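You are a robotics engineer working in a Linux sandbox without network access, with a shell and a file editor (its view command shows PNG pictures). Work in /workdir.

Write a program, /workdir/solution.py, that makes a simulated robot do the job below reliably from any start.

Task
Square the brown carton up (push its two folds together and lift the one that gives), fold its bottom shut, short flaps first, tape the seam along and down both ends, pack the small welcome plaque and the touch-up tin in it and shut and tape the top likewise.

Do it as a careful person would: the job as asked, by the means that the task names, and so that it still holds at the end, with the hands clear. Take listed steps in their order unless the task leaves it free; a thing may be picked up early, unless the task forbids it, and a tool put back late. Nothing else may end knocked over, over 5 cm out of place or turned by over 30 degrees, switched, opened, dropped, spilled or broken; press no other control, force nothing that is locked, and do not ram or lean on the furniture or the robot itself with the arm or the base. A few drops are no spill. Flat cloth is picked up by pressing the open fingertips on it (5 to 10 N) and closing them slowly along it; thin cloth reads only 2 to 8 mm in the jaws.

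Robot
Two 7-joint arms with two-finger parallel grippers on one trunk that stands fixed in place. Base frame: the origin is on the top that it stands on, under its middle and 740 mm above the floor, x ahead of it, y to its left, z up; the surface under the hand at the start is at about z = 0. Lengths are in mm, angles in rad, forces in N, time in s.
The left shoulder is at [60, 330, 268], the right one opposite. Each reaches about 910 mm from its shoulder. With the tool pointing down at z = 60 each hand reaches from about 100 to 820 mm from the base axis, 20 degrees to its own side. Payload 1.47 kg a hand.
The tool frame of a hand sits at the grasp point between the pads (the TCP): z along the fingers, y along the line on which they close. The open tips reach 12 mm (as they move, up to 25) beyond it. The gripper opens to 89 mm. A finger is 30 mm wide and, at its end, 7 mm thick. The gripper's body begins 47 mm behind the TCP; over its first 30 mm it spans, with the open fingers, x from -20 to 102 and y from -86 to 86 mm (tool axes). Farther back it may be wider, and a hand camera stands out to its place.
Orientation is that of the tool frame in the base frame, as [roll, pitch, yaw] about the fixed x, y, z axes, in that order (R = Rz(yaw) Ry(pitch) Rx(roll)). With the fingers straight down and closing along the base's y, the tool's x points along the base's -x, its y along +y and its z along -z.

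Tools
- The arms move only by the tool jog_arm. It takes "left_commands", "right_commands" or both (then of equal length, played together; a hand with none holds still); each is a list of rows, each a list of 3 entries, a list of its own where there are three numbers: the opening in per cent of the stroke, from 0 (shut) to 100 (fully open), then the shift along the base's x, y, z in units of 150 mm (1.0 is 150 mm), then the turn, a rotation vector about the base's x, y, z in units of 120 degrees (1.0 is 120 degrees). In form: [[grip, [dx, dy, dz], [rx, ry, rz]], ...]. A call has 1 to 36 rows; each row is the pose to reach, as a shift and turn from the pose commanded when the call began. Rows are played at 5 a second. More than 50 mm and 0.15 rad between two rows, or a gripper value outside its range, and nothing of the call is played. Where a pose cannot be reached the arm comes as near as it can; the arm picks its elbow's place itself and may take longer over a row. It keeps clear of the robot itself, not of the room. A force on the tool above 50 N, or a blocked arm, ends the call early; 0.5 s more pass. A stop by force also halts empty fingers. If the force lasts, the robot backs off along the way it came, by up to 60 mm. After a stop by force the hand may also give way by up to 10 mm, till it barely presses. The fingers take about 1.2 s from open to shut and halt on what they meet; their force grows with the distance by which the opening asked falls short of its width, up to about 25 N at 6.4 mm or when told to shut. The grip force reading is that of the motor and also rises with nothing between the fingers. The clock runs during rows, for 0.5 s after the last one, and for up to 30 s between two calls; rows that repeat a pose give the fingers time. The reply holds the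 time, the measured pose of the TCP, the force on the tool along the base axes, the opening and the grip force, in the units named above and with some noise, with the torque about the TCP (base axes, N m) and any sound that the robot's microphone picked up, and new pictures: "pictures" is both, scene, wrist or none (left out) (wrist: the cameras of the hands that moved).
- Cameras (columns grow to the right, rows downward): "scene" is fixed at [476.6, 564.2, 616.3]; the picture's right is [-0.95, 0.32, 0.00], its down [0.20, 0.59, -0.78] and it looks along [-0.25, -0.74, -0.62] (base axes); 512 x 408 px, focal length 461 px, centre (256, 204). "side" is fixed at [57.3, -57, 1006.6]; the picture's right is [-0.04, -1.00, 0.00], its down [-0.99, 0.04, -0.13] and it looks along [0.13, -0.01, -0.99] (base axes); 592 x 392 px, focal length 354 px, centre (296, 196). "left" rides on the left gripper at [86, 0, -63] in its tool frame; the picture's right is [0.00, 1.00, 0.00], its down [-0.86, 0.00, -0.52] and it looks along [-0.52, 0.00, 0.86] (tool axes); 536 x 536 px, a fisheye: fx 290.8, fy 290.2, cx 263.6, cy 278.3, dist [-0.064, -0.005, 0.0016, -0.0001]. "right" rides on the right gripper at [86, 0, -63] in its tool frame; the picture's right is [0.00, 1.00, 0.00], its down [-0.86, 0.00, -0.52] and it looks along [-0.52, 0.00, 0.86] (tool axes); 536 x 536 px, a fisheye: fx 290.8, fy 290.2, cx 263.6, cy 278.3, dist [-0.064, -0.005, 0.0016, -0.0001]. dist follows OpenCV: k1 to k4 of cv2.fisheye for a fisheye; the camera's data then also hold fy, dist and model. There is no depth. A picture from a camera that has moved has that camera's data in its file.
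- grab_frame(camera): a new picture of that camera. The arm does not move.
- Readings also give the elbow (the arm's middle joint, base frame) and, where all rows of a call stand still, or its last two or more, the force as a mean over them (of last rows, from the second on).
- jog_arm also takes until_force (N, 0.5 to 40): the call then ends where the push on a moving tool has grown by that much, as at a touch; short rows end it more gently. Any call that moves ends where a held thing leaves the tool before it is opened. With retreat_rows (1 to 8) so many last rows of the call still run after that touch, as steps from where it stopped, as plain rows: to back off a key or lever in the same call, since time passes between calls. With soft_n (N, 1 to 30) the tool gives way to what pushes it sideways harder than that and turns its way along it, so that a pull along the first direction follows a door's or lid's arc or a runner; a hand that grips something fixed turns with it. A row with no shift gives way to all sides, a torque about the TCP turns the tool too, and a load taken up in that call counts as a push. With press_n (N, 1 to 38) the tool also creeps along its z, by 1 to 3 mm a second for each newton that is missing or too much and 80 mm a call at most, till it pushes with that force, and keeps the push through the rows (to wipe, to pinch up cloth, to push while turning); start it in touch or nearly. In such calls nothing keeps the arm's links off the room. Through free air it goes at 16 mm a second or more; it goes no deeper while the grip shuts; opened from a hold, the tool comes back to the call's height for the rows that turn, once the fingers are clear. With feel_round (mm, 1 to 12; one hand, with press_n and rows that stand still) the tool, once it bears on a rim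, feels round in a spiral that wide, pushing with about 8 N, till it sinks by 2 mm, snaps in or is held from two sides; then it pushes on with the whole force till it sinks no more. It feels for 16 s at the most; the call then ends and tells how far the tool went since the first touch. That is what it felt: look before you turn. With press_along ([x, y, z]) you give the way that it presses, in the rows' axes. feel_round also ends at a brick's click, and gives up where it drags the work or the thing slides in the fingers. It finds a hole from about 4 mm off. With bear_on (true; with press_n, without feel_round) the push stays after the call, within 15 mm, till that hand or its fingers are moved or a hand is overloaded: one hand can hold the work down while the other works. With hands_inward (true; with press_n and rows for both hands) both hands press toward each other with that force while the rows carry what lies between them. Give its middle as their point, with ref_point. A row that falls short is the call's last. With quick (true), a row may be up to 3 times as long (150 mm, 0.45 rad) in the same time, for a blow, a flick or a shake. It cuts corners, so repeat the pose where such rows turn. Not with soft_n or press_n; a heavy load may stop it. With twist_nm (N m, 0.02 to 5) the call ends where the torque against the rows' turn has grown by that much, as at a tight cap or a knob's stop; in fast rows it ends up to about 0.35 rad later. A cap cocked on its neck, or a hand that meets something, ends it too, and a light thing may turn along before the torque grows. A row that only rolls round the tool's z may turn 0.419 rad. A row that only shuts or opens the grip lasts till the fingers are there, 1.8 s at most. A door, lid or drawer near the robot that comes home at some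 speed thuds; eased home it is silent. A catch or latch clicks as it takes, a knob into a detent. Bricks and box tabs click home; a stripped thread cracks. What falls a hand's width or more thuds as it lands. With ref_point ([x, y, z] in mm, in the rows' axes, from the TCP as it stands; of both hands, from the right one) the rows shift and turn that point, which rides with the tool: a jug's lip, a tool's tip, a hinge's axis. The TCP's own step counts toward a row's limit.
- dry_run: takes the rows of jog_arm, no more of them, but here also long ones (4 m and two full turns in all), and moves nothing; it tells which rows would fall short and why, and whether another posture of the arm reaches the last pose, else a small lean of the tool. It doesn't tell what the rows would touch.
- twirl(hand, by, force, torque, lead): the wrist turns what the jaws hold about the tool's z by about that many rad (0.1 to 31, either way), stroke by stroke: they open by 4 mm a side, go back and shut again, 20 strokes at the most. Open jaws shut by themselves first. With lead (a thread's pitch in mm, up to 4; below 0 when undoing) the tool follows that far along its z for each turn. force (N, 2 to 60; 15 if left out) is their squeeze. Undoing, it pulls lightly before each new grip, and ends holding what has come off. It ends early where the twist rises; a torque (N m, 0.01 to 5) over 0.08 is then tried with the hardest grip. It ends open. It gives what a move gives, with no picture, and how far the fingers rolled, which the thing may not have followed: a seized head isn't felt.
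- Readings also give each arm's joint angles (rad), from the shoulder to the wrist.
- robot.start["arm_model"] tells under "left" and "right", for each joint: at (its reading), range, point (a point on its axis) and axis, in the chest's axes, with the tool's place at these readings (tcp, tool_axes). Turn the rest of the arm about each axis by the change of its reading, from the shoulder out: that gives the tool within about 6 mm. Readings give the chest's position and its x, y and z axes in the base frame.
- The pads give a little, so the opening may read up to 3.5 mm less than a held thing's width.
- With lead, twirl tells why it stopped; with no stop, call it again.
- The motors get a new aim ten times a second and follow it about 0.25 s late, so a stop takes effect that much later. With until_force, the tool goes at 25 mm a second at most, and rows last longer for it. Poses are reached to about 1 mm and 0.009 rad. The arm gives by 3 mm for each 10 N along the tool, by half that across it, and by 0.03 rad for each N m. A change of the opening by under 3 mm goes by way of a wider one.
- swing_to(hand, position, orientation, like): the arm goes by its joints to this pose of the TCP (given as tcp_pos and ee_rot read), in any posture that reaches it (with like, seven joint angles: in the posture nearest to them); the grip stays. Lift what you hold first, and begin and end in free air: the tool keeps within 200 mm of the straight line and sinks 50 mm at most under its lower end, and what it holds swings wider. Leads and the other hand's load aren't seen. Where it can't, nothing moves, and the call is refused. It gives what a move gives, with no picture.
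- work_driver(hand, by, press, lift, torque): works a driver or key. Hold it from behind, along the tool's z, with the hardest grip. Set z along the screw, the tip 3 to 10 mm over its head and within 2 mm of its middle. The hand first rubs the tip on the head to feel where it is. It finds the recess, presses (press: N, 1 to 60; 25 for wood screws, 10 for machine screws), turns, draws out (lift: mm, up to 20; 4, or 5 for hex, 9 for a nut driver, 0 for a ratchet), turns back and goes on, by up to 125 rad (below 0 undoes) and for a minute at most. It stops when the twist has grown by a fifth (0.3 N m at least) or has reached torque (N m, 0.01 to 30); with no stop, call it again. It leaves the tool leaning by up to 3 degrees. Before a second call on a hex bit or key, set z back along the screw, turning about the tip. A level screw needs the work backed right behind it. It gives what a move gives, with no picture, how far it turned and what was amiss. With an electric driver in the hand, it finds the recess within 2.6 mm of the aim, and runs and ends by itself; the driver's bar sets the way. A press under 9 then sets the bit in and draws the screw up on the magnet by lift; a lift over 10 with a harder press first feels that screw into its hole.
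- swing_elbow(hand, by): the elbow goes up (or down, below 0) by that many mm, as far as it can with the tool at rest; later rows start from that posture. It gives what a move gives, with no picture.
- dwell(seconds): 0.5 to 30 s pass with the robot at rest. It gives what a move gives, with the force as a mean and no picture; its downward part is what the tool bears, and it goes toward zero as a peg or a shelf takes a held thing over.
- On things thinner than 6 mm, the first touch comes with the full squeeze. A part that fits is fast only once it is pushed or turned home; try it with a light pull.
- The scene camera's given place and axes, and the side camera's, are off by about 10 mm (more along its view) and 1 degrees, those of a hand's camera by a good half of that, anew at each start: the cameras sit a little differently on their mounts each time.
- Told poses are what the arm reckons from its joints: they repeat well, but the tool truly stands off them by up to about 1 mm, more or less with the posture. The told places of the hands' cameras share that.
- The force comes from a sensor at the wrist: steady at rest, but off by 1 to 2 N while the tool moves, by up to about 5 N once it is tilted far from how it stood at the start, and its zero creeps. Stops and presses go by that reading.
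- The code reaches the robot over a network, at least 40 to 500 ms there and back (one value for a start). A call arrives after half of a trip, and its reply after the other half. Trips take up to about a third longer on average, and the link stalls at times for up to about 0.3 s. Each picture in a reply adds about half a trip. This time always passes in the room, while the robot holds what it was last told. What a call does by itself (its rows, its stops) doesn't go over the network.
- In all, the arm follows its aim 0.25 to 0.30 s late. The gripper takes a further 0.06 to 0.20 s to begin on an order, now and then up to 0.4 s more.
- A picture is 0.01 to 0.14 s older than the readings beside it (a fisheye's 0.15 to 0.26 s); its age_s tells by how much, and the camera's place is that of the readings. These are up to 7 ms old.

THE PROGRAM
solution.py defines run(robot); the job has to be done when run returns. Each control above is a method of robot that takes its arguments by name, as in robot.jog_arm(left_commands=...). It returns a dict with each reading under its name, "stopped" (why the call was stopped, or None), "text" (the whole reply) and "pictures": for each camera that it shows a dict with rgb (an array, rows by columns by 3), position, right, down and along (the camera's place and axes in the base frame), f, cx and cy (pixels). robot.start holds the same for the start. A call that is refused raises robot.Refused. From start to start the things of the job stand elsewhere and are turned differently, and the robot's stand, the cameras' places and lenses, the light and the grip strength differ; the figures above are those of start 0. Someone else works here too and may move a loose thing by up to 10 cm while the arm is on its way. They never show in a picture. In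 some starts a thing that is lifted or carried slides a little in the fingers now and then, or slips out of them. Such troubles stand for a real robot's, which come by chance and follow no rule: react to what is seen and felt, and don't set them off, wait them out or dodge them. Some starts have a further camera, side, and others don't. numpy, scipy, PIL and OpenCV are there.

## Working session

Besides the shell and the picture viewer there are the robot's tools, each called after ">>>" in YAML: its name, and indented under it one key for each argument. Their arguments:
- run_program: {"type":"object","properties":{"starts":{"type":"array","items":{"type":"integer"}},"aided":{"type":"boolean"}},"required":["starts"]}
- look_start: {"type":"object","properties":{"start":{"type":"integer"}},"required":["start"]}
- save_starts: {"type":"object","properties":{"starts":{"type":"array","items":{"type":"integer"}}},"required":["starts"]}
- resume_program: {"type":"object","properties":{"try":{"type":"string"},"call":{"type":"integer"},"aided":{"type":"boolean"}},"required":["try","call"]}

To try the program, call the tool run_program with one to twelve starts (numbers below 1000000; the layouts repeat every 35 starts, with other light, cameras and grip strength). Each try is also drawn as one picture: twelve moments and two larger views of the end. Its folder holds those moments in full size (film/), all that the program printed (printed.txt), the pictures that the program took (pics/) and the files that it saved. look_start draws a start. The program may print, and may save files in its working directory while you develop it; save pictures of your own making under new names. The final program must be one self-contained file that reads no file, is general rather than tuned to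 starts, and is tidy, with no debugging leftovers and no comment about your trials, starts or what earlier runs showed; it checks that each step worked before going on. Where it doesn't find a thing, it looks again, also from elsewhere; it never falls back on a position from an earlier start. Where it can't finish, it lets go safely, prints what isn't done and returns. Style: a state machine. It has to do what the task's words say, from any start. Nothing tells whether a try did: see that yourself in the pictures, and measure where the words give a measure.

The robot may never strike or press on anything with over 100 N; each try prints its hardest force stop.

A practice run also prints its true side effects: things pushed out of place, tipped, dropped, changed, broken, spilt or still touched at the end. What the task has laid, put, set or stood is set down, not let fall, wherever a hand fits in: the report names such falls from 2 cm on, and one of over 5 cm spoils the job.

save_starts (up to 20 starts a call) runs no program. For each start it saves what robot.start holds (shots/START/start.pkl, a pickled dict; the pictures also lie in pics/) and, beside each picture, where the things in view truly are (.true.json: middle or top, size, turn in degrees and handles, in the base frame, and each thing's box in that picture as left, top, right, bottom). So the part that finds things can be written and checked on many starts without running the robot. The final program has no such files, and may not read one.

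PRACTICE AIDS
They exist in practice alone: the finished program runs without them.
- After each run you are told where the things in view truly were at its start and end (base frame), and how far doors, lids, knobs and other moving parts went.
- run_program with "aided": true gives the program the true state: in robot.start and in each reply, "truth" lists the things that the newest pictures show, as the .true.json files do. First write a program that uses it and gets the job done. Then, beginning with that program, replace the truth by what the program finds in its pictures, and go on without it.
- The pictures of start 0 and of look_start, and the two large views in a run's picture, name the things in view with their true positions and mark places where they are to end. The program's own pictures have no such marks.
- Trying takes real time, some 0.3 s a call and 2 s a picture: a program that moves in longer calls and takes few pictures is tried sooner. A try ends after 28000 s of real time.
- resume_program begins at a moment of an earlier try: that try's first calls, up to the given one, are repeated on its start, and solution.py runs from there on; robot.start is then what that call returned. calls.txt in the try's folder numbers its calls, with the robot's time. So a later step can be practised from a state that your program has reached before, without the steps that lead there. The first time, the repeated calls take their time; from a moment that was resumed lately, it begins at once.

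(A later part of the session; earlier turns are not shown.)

>>> run_program:
  starts: [6,7,8,9,10,11,12,13,51,62]
  aided: true

```text
start 6: the program ran to its end; ended at 1339 s after 666 calls; force stops 0; side effects: none; picture: runs/077_start6/film.png
truly, at the start (base frame, mm): brown carton middle [184.0, -103.0, 2.0], turned -84.0 degrees; small welcome plaque middle [230.0, 139.0, 10.0], turned 41.0 degrees; brown carton inside top [139.0, -108.0, 89.0], turned -84.0 degrees; touch-up tin middle [23.0, 181.0, 23.0], turned -127.0 degrees; carton leaflet middle [535.0, -193.0, 133.0], turned -83.0 degrees; brown carton back top flap middle [296.0, -262.0, 12.0], turned to 0.0 degrees (shut 90.0, open 0.0); brown carton front top flap middle [277.0, -93.0, 2.0], turned to 0.0 degrees (shut 90.0, open 0.0); brown carton left top flap middle [269.0, -58.0, 9.0], turned to 0.0 degrees (shut 90.0, open 0.0); brown carton back wall middle [203.0, -272.0, 12.0], turned to 178.0 degrees (shut 90.0, open 0.0); brown carton left wall middle [180.0, -68.0, 9.0], turned to 2.0 degrees (shut 90.0, open 0.0); brown carton back bottom flap middle [110.0, -283.0, 12.0], turned to 0.0 degrees (shut 90.0, open 0.0); brown carton front bottom flap middle [91.0, -114.0, 2.0], turned to 0.0 degrees (shut 90.0, open 0.0); brown carton left bottom flap middle [91.0, -79.0, 9.0], turned to 0.0 degrees (shut 90.0, open 0.0)
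truly, at the end (base frame, mm): brown carton middle [293.0, -40.0, 52.0], turned -92.0 degrees; small welcome plaque middle [152.0, -26.0, 17.0], turned -92.0 degrees; brown carton inside top [206.0, -37.0, 8.0], turned -92.0 degrees; touch-up tin middle [210.0, -47.0, 27.0], turned -135.0 degrees; brown carton right top flap middle [203.0, -115.0, 99.0], turned to 89.8 degrees (shut 90.0, open 0.0); brown carton front top flap middle [249.0, -39.0, 103.0], turned to 89.8 degrees (shut 90.0, open 0.0); brown carton left top flap middle [208.0, 42.0, 99.0], turned to 89.8 degrees (shut 90.0, open 0.0); brown carton back top flap middle [162.0, -35.0, 103.0], turned to 90.1 degrees (shut 90.0, open 0.0); brown carton right wall middle [201.0, -159.0, 52.0], turned to 90.1 degrees (shut 90.0, open 0.0); brown carton left wall middle [210.0, 85.0, 52.0], turned to 90.1 degrees (shut 90.0, open 0.0); brown carton back wall middle [119.0, -34.0, 52.0], turned to 89.9 degrees (shut 90.0, open 0.0); brown carton left bottom flap middle [208.0, 42.0, 5.0], turned to 89.8 degrees (shut 90.0, open 0.0); brown carton front bottom flap middle [249.0, -39.0, 2.0], turned to 90.0 degrees (shut 90.0, open 0.0); carton leaflet middle [535.0, -193.0, 133.0], turned -83.0 degrees; brown carton back bottom flap middle [162.0, -35.0, 2.0], turned to 90.0 degrees (shut 90.0, open 0.0)
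truly, parts that move: brown carton back top flap turns from 90 (shut) to 0 (open) degrees: 0 at the start, 0 to 90.3 on the way, 90.1 at the end; brown carton front top flap turns from 90 (shut) to 0 (open) degrees: 0 at the start, -0.3 to 90.3 on the way, 89.8 at the end; brown carton left top flap turns from 90 (shut) to 0 (open) degrees: 0 at the start, 0 to 135 on the way, 89.8 at the end; brown carton back wall turns from 90 (shut) to 0 (open) degrees: 178 at the start, 71.2 to 178 on the way, 89.9 at the end; brown carton left wall turns from 90 (shut) to 0 (open) degrees: 2 at the start, 2 to 108.8 on the way, 90.1 at the end; brown carton back bottom flap turns from 90 (shut) to 0 (open) degrees: 0 at the start, -2.4 to 90.3 on the way, 90 at the end; brown carton front bottom flap turns from 90 (shut) to 0 (open) degrees: 0 at the start, -1.5 to 90.3 on the way, 90 at the end; brown carton left bottom flap turns from 90 (shut) to 0 (open) degrees: 0 at the start, 0 to 141.8 on the way, 89.8 at the end
clear_bench (bottom): the plaque has slipped out of the hand
DROP 11 236 [ 207. -205.  472.]
tape (bottom): dropped
pack_plaque (top): the fingers do not get round the plaque
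The carton is packed and taped.

start 7: the program ran to its end; ended at 1146 s after 619 calls; force stops 0; side effects: none; picture: runs/077_start7/film.png
truly, at the start (base frame, mm): brown carton middle [168.0, -89.0, 2.0], turned -112.0 degrees; small welcome plaque middle [321.0, 210.0, 10.0], turned -112.0 degrees; brown carton inside top [127.0, -72.0, 89.0], turned -112.0 degrees; touch-up tin middle [190.0, 158.0, 23.0], turned -67.0 degrees; carton leaflet middle [562.0, -68.0, 133.0], turned -92.0 degrees; brown carton left top flap middle [265.0, -91.0, 9.0], turned to 0.0 degrees (shut 90.0, open 0.0); brown carton front top flap middle [255.0, -125.0, 2.0], turned to 0.0 degrees (shut 90.0, open 0.0); brown carton back top flap middle [191.0, -282.0, 12.0], turned to 0.0 degrees (shut 90.0, open 0.0); brown carton left wall middle [181.0, -57.0, 9.0], turned to 2.0 degrees (shut 90.0, open 0.0); brown carton back wall middle [104.0, -246.0, 12.0], turned to 178.0 degrees (shut 90.0, open 0.0); brown carton left bottom flap middle [98.0, -23.0, 9.0], turned to 0.0 degrees (shut 90.0, open 0.0)
truly, at the end (base frame, mm): brown carton middle [293.0, -41.0, 52.0], turned -93.0 degrees; small welcome plaque middle [151.0, -28.0, 17.0], turned 86.0 degrees; brown carton inside top [206.0, -37.0, 8.0], turned -93.0 degrees; touch-up tin middle [211.0, -48.0, 27.0], turned -69.0 degrees; brown carton right top flap middle [201.0, -117.0, 99.0], turned to 89.9 degrees (shut 90.0, open 0.0); brown carton front top flap middle [249.0, -39.0, 103.0], turned to 89.9 degrees (shut 90.0, open 0.0); brown carton left top flap middle [210.0, 40.0, 99.0], turned to 89.9 degrees (shut 90.0, open 0.0); brown carton back top flap middle [162.0,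 -39.0, 103.0], turned to 90.2 degrees (shut 90.0, open 0.0); brown carton right wall middle [200.0, -161.0, 52.0], turned to 88.6 degrees (shut 90.0, open 0.0); brown carton left wall middle [211.0, 83.0, 52.0], turned to 88.6 degrees (shut 90.0, open 0.0); brown carton back wall middle [119.0, -37.0, 52.0], turned to 91.4 degrees (shut 90.0, open 0.0); brown carton left bottom flap middle [210.0, 40.0, 5.0], turned to 89.8 degrees (shut 90.0, open 0.0); brown carton front bottom flap middle [249.0, -39.0, 2.0], turned to 90.0 degrees (shut 90.0, open 0.0); brown carton back bottom flap middle [162.0, -39.0, 2.0], turned to 90.0 degrees (shut 90.0, open 0.0); carton leaflet middle [562.0, -68.0, 133.0], turned -92.0 degrees
truly, parts that move: brown carton left top flap turns from 90 (shut) to 0 (open) degrees: 0 at the start, -0.2 to 135.7 on the way, 89.9 at the end; brown carton front top flap turns from 90 (shut) to 0 (open) degrees: 0 at the start, -0.6 to 90.3 on the way, 89.9 at the end; brown carton back top flap turns from 90 (shut) to 0 (open) degrees: 0 at the start, 0 to 90.3 on the way, 90.2 at the end; brown carton left wall turns from 90 (shut) to 0 (open) degrees: 2 at the start, 2 to 109.4 on the way, 88.6 at the end; brown carton back wall turns from 90 (shut) to 0 (open) degrees: 178 at the start, 70.6 to 178 on the way, 91.4 at the end; brown carton left bottom flap turns from 90 (shut) to 0 (open) degrees: 0 at the start, 0 to 148.1 on the way, 89.8 at the end; brown carton front bottom flap turns from 90 (shut) to 0 (open) degrees: 0 at the start, -1.5 to 90.3 on the way, 90 at the end; brown carton back bottom flap turns from 90 (shut) to 0 (open) degrees: 0 at the start, -2 to 90.3 on the way, 90 at the end
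DROP 4 25 [320. 202. 179.]
clear_bench (bottom): dropped
DROP 11 279 [ 225. -257.  481.]
tack (bottom): the gun has slid far in the fingers
The carton is packed and taped.

start 8: the program ran to its end; ended at 1441 s after 673 calls; force stops 0; side effects: tape gun on the floor; picture: runs/077_start8/film.png
truly, at the start (base frame, mm): brown carton middle [191.0, -122.0, 2.0], turned -85.0 degrees; small welcome plaque middle [333.0, 85.0, 10.0], turned 171.0 degrees; brown carton inside top [147.0, -126.0, 89.0], turned -85.0 degrees; touch-up tin middle [143.0, 122.0, 23.0], turned 54.0 degrees; carton leaflet middle [526.0, -237.0, 133.0], turned -81.0 degrees; brown carton back top flap middle [299.0, -284.0, 12.0], turned to 0.0 degrees (shut 90.0, open 0.0); brown carton back wall middle [206.0, -292.0, 12.0], turned to 178.0 degrees (shut 90.0, open 0.0); brown carton front top flap middle [285.0, -114.0, 2.0], turned to 0.0 degrees (shut 90.0, open 0.0); brown carton left top flap middle [278.0, -80.0, 9.0], turned to 0.0 degrees (shut 90.0, open 0.0); brown carton left wall middle [188.0, -87.0, 9.0], turned to 2.0 degrees (shut 90.0, open 0.0); brown carton back bottom flap middle [112.0, -300.0, 12.0], turned to 0.0 degrees (shut 90.0, open 0.0); brown carton front bottom flap middle [98.0, -130.0, 2.0], turned to 0.0 degrees (shut 90.0, open 0.0); red tape gun middle [120.0, -511.0, 29.0], turned 3.0 degrees; brown carton left bottom flap middle [98.0, -95.0, 9.0], turned to 0.0 degrees (shut 90.0, open 0.0)
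truly, at the end (base frame, mm): brown carton middle [294.0, -28.0, 52.0], turned -92.0 degrees; small welcome plaque middle [153.0, -14.0, 17.0], turned 91.0 degrees; brown carton inside top [207.0, -25.0, 8.0], turned -92.0 degrees; touch-up tin middle [213.0, -32.0, 27.0], turned 97.0 degrees; carton leaflet middle [526.0, -237.0, 133.0], turned -81.0 degrees; brown carton right top flap middle [205.0, -103.0, 101.0], turned to 87.7 degrees (shut 90.0, open 0.0); brown carton right wall middle [203.0, -146.0, 52.0], turned to 90.1 degrees (shut 90.0, open 0.0); brown carton left wall middle [211.0, 97.0, 52.0], turned to 90.1 degrees (shut 90.0, open 0.0); brown carton front top flap middle [259.0, -26.0, 129.0], turned to 53.0 degrees (shut 90.0, open 0.0); brown carton left top flap middle [210.0, 54.0, 101.0], turned to 87.7 degrees (shut 90.0, open 0.0)
truly, parts that move: brown carton back top flap turns from 90 (shut) to 0 (open) degrees: 0 at the start, 0 to 90.3 on the way, 53 at the end; brown carton back wall turns from 90 (shut) to 0 (open) degrees: 178 at the start, 70.8 to 178 on the way, 89.9 at the end; brown carton front top flap turns from 90 (shut) to 0 (open) degrees: 0 at the start, -0.1 to 90.3 on the way, 53 at the end; brown carton left top flap turns from 90 (shut) to 0 (open) degrees: 0 at the start, 0 to 136 on the way, 87.7 at the end; brown carton left wall turns from 90 (shut) to 0 (open) degrees: 2 at the start, 2 to 109.2 on the way, 90.1 at the end; brown carton back bottom flap turns from 90 (shut) to 0 (open) degrees: 0 at the start, -0.7 to 90.3 on the way, 90 at the end; brown carton front bottom flap turns from 90 (shut) to 0 (open) degrees: 0 at the start, 0 to 90.3 on the way, 90 at the end; brown carton left bottom flap turns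 from 90 (shut) to 0 (open) degrees: 0 at the start, 0 to 143.6 on the way, 89.7 at the end
DROP 4 28 [392. 150. 219.]
clear_bench (bottom): dropped
DROP 11 442 [ 272. -342.  432.]
tack (top): the gun has slid far in the fingers
tack (top): the tape gun is not to be seen
tack (top): the tape gun is not to be seen
tack (top): the tape gun is not to be seen
tack (top): the tape gun is not to be seen
tack (top): the tape gun is not to be seen
Not done: tape the top

start 9: the program ran to its end; ended at 1277 s after 633 calls; force stops 0; side effects: none; picture: runs/077_start9/film.png
truly, at the start (base frame, mm): brown carton middle [170.0, -155.0, 2.0], turned -99.0 degrees; small welcome plaque middle [230.0, 56.0, 10.0], turned -160.0 degrees; brown carton inside top [126.0, -148.0, 89.0], turned -99.0 degrees; touch-up tin middle [174.0, 184.0, 23.0], turned 30.0 degrees; carton leaflet middle [502.0, -168.0, 133.0], turned -82.0 degrees; brown carton back top flap middle [235.0, -338.0, 12.0], turned to 0.0 degrees (shut 90.0, open 0.0); red tape gun middle [175.0, -527.0, 29.0], turned 12.0 degrees; brown carton front top flap middle [263.0, -171.0, 2.0], turned to 0.0 degrees (shut 90.0, open 0.0); brown carton left top flap middle [265.0, -135.0, 9.0], turned to 0.0 degrees (shut 90.0, open 0.0); brown carton back wall middle [142.0, -323.0, 12.0], turned to 178.0 degrees (shut 90.0, open 0.0); brown carton left wall middle [176.0, -121.0, 9.0], turned to 2.0 degrees (shut 90.0, open 0.0); brown carton back bottom flap middle [50.0, -308.0, 12.0], turned to 0.0 degrees (shut 90.0, open 0.0)
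truly, at the end (base frame, mm): brown carton middle [291.0, -40.0, 52.0], turned -92.0 degrees; small welcome plaque middle [149.0, -28.0, 17.0], turned 87.0 degrees; brown carton inside top [204.0, -37.0, 8.0], turned -92.0 degrees; touch-up tin middle [209.0, -46.0, 27.0], turned 73.0 degrees; brown carton right top flap middle [202.0, -115.0, 99.0], turned to 90.0 degrees (shut 90.0, open 0.0); brown carton front top flap middle [248.0, -39.0, 103.0], turned to 89.9 degrees (shut 90.0, open 0.0); brown carton left top flap middle [207.0, 42.0, 99.0], turned to 90.0 degrees (shut 90.0, open 0.0); brown carton back top flap middle [161.0, -35.0, 103.0], turned to 90.3 degrees (shut 90.0, open 0.0); brown carton right wall middle [200.0, -159.0, 52.0], turned to 90.1 degrees (shut 90.0, open 0.0); brown carton left wall middle [209.0, 85.0, 52.0], turned to 90.1 degrees (shut 90.0, open 0.0); brown carton back wall middle [118.0, -33.0, 52.0], turned to 89.9 degrees (shut 90.0, open 0.0); carton leaflet middle [502.0, -168.0, 133.0], turned -82.0 degrees; brown carton left bottom flap middle [207.0, 42.0, 5.0], turned to 89.8 degrees (shut 90.0, open 0.0); brown carton front bottom flap middle [248.0, -39.0, 2.0], turned to 90.0 degrees (shut 90.0, open 0.0); brown carton back bottom flap middle [161.0, -35.0, 2.0], turned to 90.0 degrees (shut 90.0, open 0.0)
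truly, parts that move: brown carton back top flap turns from 90 (shut) to 0 (open) degrees: 0 at the start, 0 to 90.3 on the way, 90.3 at the end; brown carton front top flap turns from 90 (shut) to 0 (open) degrees: 0 at the start, -0.3 to 90.3 on the way, 89.9 at the end; brown carton left top flap turns from 90 (shut) to 0 (open) degrees: 0 at the start, 0 to 135.2 on the way, 90 at the end; brown carton back wall turns from 90 (shut) to 0 (open) degrees: 178 at the start, 71.2 to 178 on the way, 89.9 at the end; brown carton left wall turns from 90 (shut) to 0 (open) degrees: 2 at the start, 2 to 108.8 on the way, 90.1 at the end; brown carton back bottom flap turns from 90 (shut) to 0 (open) degrees: 0 at the start, -2 to 90.3 on the way, 90 at the end; brown carton left bottom flap turns from 90 (shut) to 0 (open) degrees: 0 at the start, 0 to 140.5 on the way, 89.8 at the end; brown carton front bottom flap turns from 90 (shut) to 0 (open) degrees: 0 at the start, -1.5 to 90.3 on the way, 90 at the end
clear_bench (bottom): the left arm was stopped on its way
DROP 4 41 [341. 166. 134.]
clear_bench (bottom): dropped
DROP 11 246 [ 204. -227.  477.]
tape (bottom): dropped
return_gun (bottom): the tape gun has slipped out of the hand
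The carton is packed and taped.

start 10: the program ran to its end; ended at 1200 s after 403 calls; force stops 0; side effects: carton front top is still touched; tape gun is still touched; picture: runs/077_start10/film.png
truly, at the start (base frame, mm): brown carton middle [176.0, -103.0, 2.0], turned -113.0 degrees; small welcome plaque middle [279.0, 236.0, 10.0], turned 83.0 degrees; brown carton inside top [135.0, -86.0, 89.0], turned -113.0 degrees; touch-up tin middle [133.0, 193.0, 23.0], turned -12.0 degrees; carton leaflet middle [498.0, -159.0, 133.0], turned -88.0 degrees; brown carton left top flap middle [272.0, -107.0, 9.0], turned to 0.0 degrees (shut 90.0, open 0.0); brown carton front top flap middle [262.0, -140.0, 2.0], turned to 0.0 degrees (shut 90.0, open 0.0); brown carton left wall middle [189.0, -71.0, 9.0], turned to 2.0 degrees (shut 90.0, open 0.0); brown carton back top flap middle [195.0, -296.0, 12.0], turned to 0.0 degrees (shut 90.0, open 0.0); brown carton right top flap middle [177.0, -327.0, 5.0], turned to -0.0 degrees (shut 90.0, open 0.0); brown carton back wall middle [108.0, -259.0, 12.0], turned to 178.0 degrees (shut 90.0, open 0.0); brown carton left bottom flap middle [107.0, -35.0, 9.0], turned to 0.0 degrees (shut 90.0, open 0.0); brown carton front bottom flap middle [89.0, -66.0, 2.0], turned to 0.0 degrees (shut 90.0, open 0.0)
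truly, at the end (base frame, mm): brown carton middle [55.0, 2.0, 137.0], turned -111.0 degrees; small welcome plaque middle [379.0, 305.0, 10.0], turned -180.0 degrees; brown carton inside top [136.0, -29.0, 181.0], turned -111.0 degrees; touch-up tin middle [397.0, 212.0, 23.0], turned 34.0 degrees; red tape gun middle [291.0, -417.0, 209.0], turned 180.0 degrees; carton leaflet middle [498.0, -159.0, 133.0], turned -88.0 degrees; brown carton right bottom flap middle [108.0, -103.0, 184.0], turned to 89.4 degrees (shut 90.0, open 0.0); brown carton left wall middle [180.0, 84.0, 137.0], turned to 89.6 degrees (shut 90.0, open 0.0); brown carton right wall middle [92.0, -143.0, 137.0], turned to 89.6 degrees (shut 90.0, open 0.0); brown carton back wall middle [217.0, -61.0, 137.0], turned to 90.4 degrees (shut 90.0, open 0.0); brown carton back bottom flap middle [177.0, -46.0, 192.0], turned to 83.9 degrees (shut 90.0, open 0.0); brown carton left bottom flap middle [164.0, 44.0, 184.0], turned to 89.4 degrees (shut 90.0, open 0.0)
truly, parts that move: brown carton left top flap turns from 90 (shut) to 0 (open) degrees: 0 at the start, -0.2 to 0 on the way, -0.1 at the end; brown carton front top flap turns from 90 (shut) to 0 (open) degrees: 0 at the start, -0.2 to 2.4 on the way, 1.8 at the end; brown carton left wall turns from 90 (shut) to 0 (open) degrees: 2 at the start, 2 to 108.9 on the way, 89.6 at the end; brown carton back top flap turns from 90 (shut) to 0 (open) degrees: 0 at the start, -1.2 to 1.6 on the way, 0.3 at the end; brown carton right top flap turns from 90 (shut) to 0 (open) degrees: -0 at the start, -0 to -0 on the way, -0 at the end; brown carton back wall turns from 90 (shut) to 0 (open) degrees: 178 at the start, 71.1 to 178 on the way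, 90.4 at the end; brown carton left bottom flap turns from 90 (shut) to 0 (open) degrees: 0 at the start, 0 to 144.5 on the way, 89.4 at the end; brown carton front bottom flap turns from 90 (shut) to 0 (open) degrees: 0 at the start, -1.5 to 90.3 on the way, 83.9 at the end
DROP 11 214 [ 210. -173.  456.]
tape (bottom): the gun is not seen in the hand
right_gun (bottom): the tape gun is not to be seen
right_gun (bottom): the tape gun is not to be seen
right_gun (bottom): the tape gun is not to be seen
right_gun (bottom): the tape gun is not to be seen
right_gun (bottom): the tape gun is not to be seen
right_gun (bottom): the tape gun is not to be seen
Not done: tape the bottom, pack the plaque, pack the tin, fold the top shut, tape the top

start 11: the program ran to its end; ended at 1090 s after 581 calls; force stops 0; side effects: none; picture: runs/077_start11/film.png
truly, at the start (base frame, mm): brown carton middle [182.0, -113.0, 2.0], turned -72.0 degrees; small welcome plaque middle [291.0, 103.0, 10.0], turned 20.0 degrees; brown carton inside top [140.0, -127.0, 89.0], turned -72.0 degrees; touch-up tin middle [125.0, 157.0, 23.0], turned 43.0 degrees; carton leaflet middle [544.0, -231.0, 133.0], turned -107.0 degrees; brown carton back top flap middle [324.0, -245.0, 12.0], turned to 0.0 degrees (shut 90.0, open 0.0); brown carton back wall middle [235.0, -275.0, 12.0], turned to 178.0 degrees (shut 90.0, open 0.0); brown carton front top flap middle [272.0, -84.0, 2.0], turned to 0.0 degrees (shut 90.0, open 0.0); brown carton left top flap middle [257.0, -52.0, 9.0], turned to 0.0 degrees (shut 90.0, open 0.0); brown carton back bottom flap middle [146.0, -304.0, 12.0], turned to 0.0 degrees (shut 90.0, open 0.0); brown carton left wall middle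 [172.0, -80.0, 9.0], turned to 2.0 degrees (shut 90.0, open 0.0); brown carton front bottom flap middle [93.0, -142.0, 2.0], turned to 0.0 degrees (shut 90.0, open 0.0); brown carton left bottom flap middle [86.0, -108.0, 9.0], turned to 0.0 degrees (shut 90.0, open 0.0)
truly, at the end (base frame, mm): brown carton middle [292.0, -42.0, 52.0], turned -92.0 degrees; small welcome plaque middle [151.0, -31.0, 17.0], turned -91.0 degrees; brown carton inside top [206.0, -39.0, 8.0], turned -92.0 degrees; touch-up tin middle [210.0, -49.0, 27.0], turned 74.0 degrees; brown carton right top flap middle [203.0, -118.0, 99.0], turned to 89.9 degrees (shut 90.0, open 0.0); brown carton front top flap middle [249.0, -41.0, 103.0], turned to 89.9 degrees (shut 90.0, open 0.0); brown carton left top flap middle [208.0, 40.0, 99.0], turned to 89.9 degrees (shut 90.0, open 0.0); brown carton back top flap middle [162.0, -37.0, 103.0], turned to 90.1 degrees (shut 90.0, open 0.0); brown carton right wall middle [201.0, -161.0, 52.0], turned to 90.0 degrees (shut 90.0, open 0.0); brown carton left wall middle [210.0, 83.0, 52.0], turned to 90.0 degrees (shut 90.0, open 0.0); brown carton back wall middle [119.0, -36.0, 52.0], turned to 90.0 degrees (shut 90.0, open 0.0); brown carton front bottom flap middle [249.0, -41.0, 2.0], turned to 90.0 degrees (shut 90.0, open 0.0); brown carton left bottom flap middle [208.0, 40.0, 5.0], turned to 89.8 degrees (shut 90.0, open 0.0); brown carton back bottom flap middle [162.0, -37.0, 2.0], turned to 90.0 degrees (shut 90.0, open 0.0); carton leaflet middle [544.0, -231.0, 133.0], turned -107.0 degrees
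truly, parts that move: brown carton back top flap turns from 90 (shut) to 0 (open) degrees: 0 at the start, -0.2 to 90.3 on the way, 90.1 at the end; brown carton back wall turns from 90 (shut) to 0 (open) degrees: 178 at the start, 71 to 178 on the way, 90 at the end; brown carton front top flap turns from 90 (shut) to 0 (open) degrees: 0 at the start, -0.2 to 90.3 on the way, 89.9 at the end; brown carton left top flap turns from 90 (shut) to 0 (open) degrees: 0 at the start, 0 to 135 on the way, 89.9 at the end; brown carton back bottom flap turns from 90 (shut) to 0 (open) degrees: 0 at the start, -2.2 to 90.3 on the way, 90 at the end; brown carton left wall turns from 90 (shut) to 0 (open) degrees: 2 at the start, 2 to 109 on the way, 90 at the end; brown carton front bottom flap turns from 90 (shut) to 0 (open) degrees: 0 at the start, -1.5 to 90.3 on the way, 90 at the end; brown carton left bottom flap turns from 90 (shut) to 0 (open) degrees: 0 at the start, 0 to 139.7 on the way, 89.8 at the end
DROP 4 309 [374. 192. 257.]
pack_plaque (top): dropped
pack_plaque (top): the plaque has slipped out of the hand
pack_tin (top): the tin has slipped out of the hand
The carton is packed and taped.

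start 12: the program ran to its end; ended at 1036 s after 534 calls; force stops 0; side effects: none; picture: runs/077_start12/film.png
truly, at the start (base frame, mm): brown carton middle [148.0, -137.0, 2.0], turned -90.0 degrees; small welcome plaque middle [299.0, 84.0, 10.0], turned 153.0 degrees; brown carton inside top [103.0, -137.0, 89.0], turned -90.0 degrees; touch-up tin middle [141.0, 149.0, 23.0], turned -99.0 degrees; carton leaflet middle [488.0, -222.0, 133.0], turned -90.0 degrees; brown carton back top flap middle [242.0, -307.0, 12.0], turned to 0.0 degrees (shut 90.0, open 0.0); brown carton left top flap middle [238.0, -102.0, 9.0], turned to 0.0 degrees (shut 90.0, open 0.0); brown carton front top flap middle [242.0, -137.0, 2.0], turned to 0.0 degrees (shut 90.0, open 0.0); brown carton back wall middle [148.0, -307.0, 12.0], turned to 178.0 degrees (shut 90.0, open 0.0); red tape gun middle [168.0, -582.0, 29.0], turned 0.0 degrees; brown carton left wall middle [148.0, -102.0, 9.0], turned to 2.0 degrees (shut 90.0, open 0.0)
truly, at the end (base frame, mm): brown carton middle [293.0, -42.0, 52.0], turned -92.0 degrees; small welcome plaque middle [152.0, -30.0, 17.0], turned 88.0 degrees; brown carton inside top [206.0, -39.0, 8.0], turned -92.0 degrees; touch-up tin middle [210.0, -47.0, 27.0], turned -67.0 degrees; brown carton right top flap middle [203.0, -117.0, 99.0], turned to 89.9 degrees (shut 90.0, open 0.0); brown carton front top flap middle [249.0, -40.0, 103.0], turned to 89.8 degrees (shut 90.0, open 0.0); brown carton left top flap middle [209.0, 40.0, 99.0], turned to 89.9 degrees (shut 90.0, open 0.0); brown carton back top flap middle [162.0, -37.0, 103.0], turned to 90.2 degrees (shut 90.0, open 0.0); brown carton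 right wall middle [201.0, -161.0, 52.0], turned to 90.0 degrees (shut 90.0, open 0.0); brown carton left wall middle [210.0, 83.0, 52.0], turned to 90.0 degrees (shut 90.0, open 0.0); brown carton back wall middle [119.0, -36.0, 52.0], turned to 90.0 degrees (shut 90.0, open 0.0); carton leaflet middle [488.0, -222.0, 133.0], turned -90.0 degrees; brown carton left bottom flap middle [209.0, 40.0, 5.0], turned to 89.8 degrees (shut 90.0, open 0.0); brown carton front bottom flap middle [249.0, -40.0, 2.0], turned to 90.0 degrees (shut 90.0, open 0.0); brown carton back bottom flap middle [162.0, -37.0, 2.0], turned to 90.0 degrees (shut 90.0, open 0.0)
truly, parts that move: brown carton back top flap turns from 90 (shut) to 0 (open) degrees: 0 at the start, 0 to 90.3 on the way, 90.2 at the end; brown carton left top flap turns from 90 (shut) to 0 (open) degrees: 0 at the start, 0 to 135.6 on the way, 89.9 at the end; brown carton front top flap turns from 90 (shut) to 0 (open) degrees: 0 at the start, -0.3 to 90.3 on the way, 89.8 at the end; brown carton back wall turns from 90 (shut) to 0 (open) degrees: 178 at the start, 70.7 to 178 on the way, 90 at the end; brown carton left wall turns from 90 (shut) to 0 (open) degrees: 2 at the start, 2 to 109.3 on the way, 90 at the end; brown carton left bottom flap turns from 90 (shut) to 0 (open) degrees: 0 at the start, 0 to 145.3 on the way, 89.8 at the end; brown carton front bottom flap turns from 90 (shut) to 0 (open) degrees: 0 at the start, -1.5 to 90.3 on the way, 90 at the end; brown carton back bottom flap turns from 90 (shut) to 0 (open) degrees: 0 at the start, -2.3 to 90.3 on the way, 90 at the end
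DROP 1 41 [336. 175. 154.]
clear_bench (bottom): dropped
tape (bottom): the flaps do not lie level under the hand
The carton is packed and taped.

start 13: the program ran to its end; ended at 1009 s after 539 calls; force stops 0; side effects: none; picture: runs/077_start13/film.png
truly, at the start (base frame, mm): brown carton middle [141.0, -143.0, 2.0], turned -77.0 degrees; small welcome plaque middle [232.0, 139.0, 10.0], turned -98.0 degrees; brown carton inside top [97.0, -153.0, 89.0], turned -77.0 degrees; touch-up tin middle [125.0, 137.0, 23.0], turned -21.0 degrees; carton leaflet middle [495.0, -140.0, 133.0], turned -89.0 degrees; brown carton back top flap middle [269.0, -289.0, 12.0], turned to 0.0 degrees (shut 90.0, open 0.0); brown carton back wall middle [178.0, -309.0, 12.0], turned to 178.0 degrees (shut 90.0, open 0.0); brown carton front top flap middle [232.0, -123.0, 2.0], turned to 0.0 degrees (shut 90.0, open 0.0); brown carton left top flap middle [221.0, -89.0, 9.0], turned to 0.0 degrees (shut 90.0, open 0.0); red tape gun middle [189.0, -538.0, 29.0], turned 21.0 degrees; brown carton back bottom flap middle [86.0, -329.0, 12.0], turned to 0.0 degrees (shut 90.0, open 0.0); brown carton left wall middle [133.0, -109.0, 9.0], turned to 2.0 degrees (shut 90.0, open 0.0)
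truly, at the end (base frame, mm): brown carton middle [291.0, -41.0, 52.0], turned -92.0 degrees; small welcome plaque middle [151.0, -48.0, 17.0], turned 92.0 degrees; brown carton inside top [204.0, -38.0, 8.0], turned -92.0 degrees; touch-up tin middle [209.0, -48.0, 27.0], turned -24.0 degrees; brown carton right top flap middle [202.0, -117.0, 99.0], turned to 90.0 degrees (shut 90.0, open 0.0); brown carton front top flap middle [248.0, -39.0, 103.0], turned to 89.8 degrees (shut 90.0, open 0.0); brown carton left top flap middle [207.0, 41.0, 99.0], turned to 90.0 degrees (shut 90.0, open 0.0); brown carton back top flap middle [161.0, -36.0, 103.0], turned to 90.3 degrees (shut 90.0, open 0.0); brown carton right wall middle [200.0, -160.0, 52.0], turned to 90.0 degrees (shut 90.0, open 0.0); brown carton left wall middle [208.0, 84.0, 52.0], turned to 90.0 degrees (shut 90.0, open 0.0); carton leaflet middle [495.0, -140.0, 133.0], turned -89.0 degrees; brown carton back wall middle [118.0, -35.0, 52.0], turned to 90.0 degrees (shut 90.0, open 0.0); brown carton left bottom flap middle [207.0, 41.0, 5.0], turned to 89.8 degrees (shut 90.0, open 0.0); brown carton front bottom flap middle [248.0, -39.0, 2.0], turned to 90.0 degrees (shut 90.0, open 0.0); brown carton back bottom flap middle [161.0, -36.0, 2.0], turned to 90.0 degrees (shut 90.0, open 0.0)
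truly, parts that move: brown carton back top flap turns from 90 (shut) to 0 (open) degrees: 0 at the start, 0 to 90.3 on the way, 90.3 at the end; brown carton back wall turns from 90 (shut) to 0 (open) degrees: 178 at the start, 71 to 178 on the way, 90 at the end; brown carton front top flap turns from 90 (shut) to 0 (open) degrees: 0 at the start, -0.2 to 90.3 on the way, 89.8 at the end; brown carton left top flap turns from 90 (shut) to 0 (open) degrees: 0 at the start, 0 to 135.1 on the way, 90 at the end; brown carton back bottom flap turns from 90 (shut) to 0 (open) degrees: 0 at the start, -1.8 to 90.3 on the way, 90 at the end; brown carton left wall turns from 90 (shut) to 0 (open) degrees: 2 at the start, 2 to 109 on the way, 90 at the end; brown carton left bottom flap turns from 90 (shut) to 0 (open) degrees: 0 at the start, 0 to 146.1 on the way, 89.8 at the end; brown carton front bottom flap turns from 90 (shut) to 0 (open) degrees: 0 at the start, -1.5 to 90.3 on the way, 90 at the end
DROP 4 25 [280. 162. 155.]
clear_bench (bottom): dropped
clear_bench (bottom): the plaque has slipped out of the hand
DROP 11 262 [  87. -563.  171.]
return_gun (bottom): dropped
The carton is packed and taped.

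start 51: the program ran to its end; ended at 1289 s after 686 calls; force stops 0; side effects: none; picture: runs/077_start51/film.png
truly, at the start (base frame, mm): brown carton middle [136.0, 77.0, 2.0], turned 76.0 degrees; small welcome plaque middle [243.0, -167.0, 10.0], turned 5.0 degrees; brown carton inside top [179.0, 66.0, 89.0], turned 76.0 degrees; touch-up tin middle [72.0, -166.0, 23.0], turned -110.0 degrees; brown carton back bottom flap middle [267.0, 220.0, 12.0], turned to 0.0 degrees (shut 90.0, open 0.0); brown carton front bottom flap middle [227.0, 54.0, 2.0], turned to 0.0 degrees (shut 90.0, open 0.0); brown carton left bottom flap middle [215.0, 21.0, 9.0], turned to 0.0 degrees (shut 90.0, open 0.0); brown carton back wall middle [176.0, 242.0, 12.0], turned to 178.0 degrees (shut 90.0, open 0.0); brown carton left wall middle [127.0, 42.0, 9.0], turned to 2.0 degrees (shut 90.0, open 0.0)
truly, at the end (base frame, mm): brown carton middle [117.0, -33.0, 52.0], turned 88.0 degrees; small welcome plaque middle [152.0, -21.0, 17.0], turned 84.0 degrees; brown carton inside top [204.0, -37.0, 8.0], turned 88.0 degrees; touch-up tin middle [209.0, -45.0, 27.0], turned 66.0 degrees; brown carton left top flap middle [201.0, -115.0, 99.0], turned to 90.0 degrees (shut 90.0, open 0.0); brown carton back top flap middle [247.0, -39.0, 103.0], turned to 90.0 degrees (shut 90.0, open 0.0); brown carton right top flap middle [207.0, 42.0, 99.0], turned to 90.0 degrees (shut 90.0, open 0.0); brown carton front top flap middle [160.0, -35.0, 103.0], turned to 90.3 degrees (shut 90.0, open 0.0); brown carton left wall middle [199.0, -158.0, 52.0], turned to 90.0 degrees (shut 90.0, open 0.0); brown carton right wall middle [209.0, 85.0, 52.0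], turned to 90.0 degrees (shut 90.0, open 0.0); brown carton back wall middle [291.0, -40.0, 52.0], turned to 90.0 degrees (shut 90.0, open 0.0); brown carton left bottom flap middle [201.0, -115.0, 5.0], turned to 89.8 degrees (shut 90.0, open 0.0); brown carton back bottom flap middle [247.0, -39.0, 2.0], turned to 90.0 degrees (shut 90.0, open 0.0); brown carton front bottom flap middle [160.0, -35.0, 2.0], turned to 90.0 degrees (shut 90.0, open 0.0)
truly, parts that move: brown carton back bottom flap turns from 90 (shut) to 0 (open) degrees: 0 at the start, 0 to 90.3 on the way, 90 at the end; brown carton front bottom flap turns from 90 (shut) to 0 (open) degrees: 0 at the start, 0 to 90.3 on the way, 90 at the end; brown carton left bottom flap turns from 90 (shut) to 0 (open) degrees: 0 at the start, 0 to 154.6 on the way, 89.8 at the end; brown carton back wall turns from 90 (shut) to 0 (open) degrees: 178 at the start, 71.2 to 178 on the way, 90 at the end; brown carton left wall turns from 90 (shut) to 0 (open) degrees: 2 at the start, 2 to 108.8 on the way, 90 at the end; brown carton back top flap turns from 90 (shut) to 0 (open) degrees: 0 at the start, -1.2 to 90.3 on the way, 90 at the end; brown carton front top flap turns from 90 (shut) to 0 (open) degrees: 0 at the start, 0 to 90.3 on the way, 90.3 at the end; brown carton left top flap turns from 90 (shut) to 0 (open) degrees: 0 at the start, 0 to 135.3 on the way, 90 at the end
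DROP 4 25 [ 135. -110.  247.]
clear_bench (bottom): dropped
DROP 11 228 [ 211. -237.  494.]
tack (bottom): the gun has slid far in the fingers
The carton is packed and taped.

start 62: the program ran to its end; ended at 1463 s after 700 calls; force stops 0; side effects: none; picture: runs/077_start62/film.png
truly, at the start (base frame, mm): brown carton middle [154.0, 76.0, 2.0], turned 83.0 degrees; small welcome plaque middle [20.0, -111.0, 10.0], turned 7.0 degrees; brown carton inside top [198.0, 71.0, 89.0], turned 83.0 degrees; touch-up tin middle [173.0, -157.0, 23.0], turned 7.0 degrees; brown carton back bottom flap middle [268.0, 233.0, 12.0], turned to 0.0 degrees (shut 90.0, open 0.0); brown carton back wall middle [175.0, 245.0, 12.0], turned to 178.0 degrees (shut 90.0, open 0.0); brown carton front bottom flap middle [247.0, 64.0, 2.0], turned to 0.0 degrees (shut 90.0, open 0.0); brown carton left bottom flap middle [239.0, 30.0, 9.0], turned to 0.0 degrees (shut 90.0, open 0.0); brown carton left wall middle [150.0, 41.0, 9.0], turned to 2.0 degrees (shut 90.0, open 0.0); brown carton back top flap middle [82.0, 256.0, 12.0], turned to 0.0 degrees (shut 90.0, open 0.0)
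truly, at the end (base frame, mm): brown carton middle [118.0, -35.0, 52.0], turned 88.0 degrees; small welcome plaque middle [154.0, -24.0, 17.0], turned -96.0 degrees; brown carton inside top [205.0, -38.0, 8.0], turned 88.0 degrees; touch-up tin middle [209.0, -46.0, 27.0], turned 9.0 degrees; brown carton left top flap middle [202.0, -117.0, 99.0], turned to 89.9 degrees (shut 90.0, open 0.0); brown carton back top flap middle [249.0, -40.0, 103.0], turned to 89.9 degrees (shut 90.0, open 0.0); brown carton right top flap middle [208.0, 40.0, 99.0], turned to 89.9 degrees (shut 90.0, open 0.0); brown carton front top flap middle [162.0, -37.0, 103.0], turned to 90.1 degrees (shut 90.0, open 0.0); brown carton left wall middle [201.0, -160.0, 52.0], turned to 90.0 degrees (shut 90.0, open 0.0); brown carton right wall middle [210.0, 84.0, 52.0], turned to 90.0 degrees (shut 90.0, open 0.0); brown carton back wall middle [292.0, -41.0, 52.0], turned to 90.0 degrees (shut 90.0, open 0.0); brown carton left bottom flap middle [202.0, -117.0, 5.0], turned to 89.8 degrees (shut 90.0, open 0.0); brown carton back bottom flap middle [249.0, -40.0, 2.0], turned to 90.0 degrees (shut 90.0, open 0.0); brown carton front bottom flap middle [162.0, -37.0, 2.0], turned to 90.0 degrees (shut 90.0, open 0.0)
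truly, parts that move: brown carton back bottom flap turns from 90 (shut) to 0 (open) degrees: 0 at the start, -1.5 to 90.3 on the way, 90 at the end; brown carton back wall turns from 90 (shut) to 0 (open) degrees: 178 at the start, 71.2 to 178 on the way, 90 at the end; brown carton front bottom flap turns from 90 (shut) to 0 (open) degrees: 0 at the start, -1 to 90.3 on the way, 90 at the end; brown carton left bottom flap turns from 90 (shut) to 0 (open) degrees: 0 at the start, 0 to 153.9 on the way, 89.8 at the end; brown carton left wall turns from 90 (shut) to 0 (open) degrees: 2 at the start, 2 to 108.8 on the way, 90 at the end; brown carton back top flap turns from 90 (shut) to 0 (open) degrees: 0 at the start, -0.4 to 90.3 on the way, 89.9 at the end; brown carton front top flap turns from 90 (shut) to 0 (open) degrees: 0 at the start, 0 to 90.3 on the way, 90.1 at the end; brown carton left top flap turns from 90 (shut) to 0 (open) degrees: 0 at the start, 0 to 135.5 on the way, 89.9 at the end
DROP 1 43 [ 164. -159.  169.]
clear_bench (bottom): dropped
DROP 11 200 [198. 551. 140.]
tack (bottom): dropped
tack (bottom): the right arm finds no way to [ 200. -237.  485.]
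The carton is packed and taped.
```

```bash
cd /workdir; ls; wc -l src/*.py; mkdir -p backup/src_077; cp src/*.py backup/src_077/; cat dev/a.sh dev/b.sh dev/final.sh; cat dev/x_inject.py
```

```text
__pycache__
backup
dev
pics
runs
shots
solution.py
src
start0
  124 src/10_geometry.py
  287 src/20_arms.py
  202 src/30_rig.py
  197 src/40_view.py
  121 src/45_figures.py
  105 src/58_things.py
   93 src/60_square.py
   53 src/61_turn.py
  112 src/62_flaps.py
  171 src/64_tape.py
   50 src/66_pack.py
  542 src/80_job.py
 2057 total
#!/bin/bash
# a.sh FOLDER FIRSTCALL N: short log from that call on
sed -n "/^$2 /,\$p" /workdir/runs/$1/log.txt | sed 's/W=[0-9]*.*K\[[^]]*\] p[-0-9]* r[-0-9]* y[-0-9]*//; s/##.*//; s/; the commanded pose is now the measured one//' | grep -v "grab_frame\|dwell\|NONE\|swing.*[LR]\[\(250\|249\|260\|330\|200\),-*\(150\|230\|200\|110\|460\|400\)," | cut -c1-${4:-150} | head -$3
#!/bin/bash
cd /workdir; cat src/[1-8]*.py dev/dbg.py "$@" > solution.py; python3 -m py_compile solution.py; date
#!/bin/bash
cd /workdir; cat src/[1-8]*.py | grep -v '# DEV' > solution.py; python3 -m py_compile solution.py; grep -n 'log(\|seen(\|truth' solution.py | grep -v 'np.log' ; wc -l solution.py; date
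# lets the carried thing go at random swings (practice only)
_swing=Rig.swing
def swing(s,hand,q):
    if not hasattr(s,'dice'): s.dice=np.random.default_rng(int(abs(s.robot.start['left_tcp_pos'][0]*10+s.robot.start['pictures']['left']['rgb'].sum()))); s.drops=set()
    gun=len(s.load[hand])>8
    if len(s.load[hand]) and s.width(hand)>10 and gun not in s.drops and s.dice.random()<(0.13 if gun else 0.2):
        s.drops.add(gun); _swing(s,hand,s.joints(hand)+s.dice.random()*(q-s.joints(hand))); log('DROP',s.robot.n,s.aim[hand].p.round()); print('DROP',len(s.load[hand]),s.robot.n,s.aim[hand].p.round())
        s.set_grip(hand,45 if gun else 70); s.rest(1); s.set_grip(hand,0); need(s.width(hand)>10,'dropped')
    return _swing(s,hand,q)
Rig.swing=swing
TRUE.update({n:'red tape gun' for n in STANCES})
Job.ATTEMPTS=6
```

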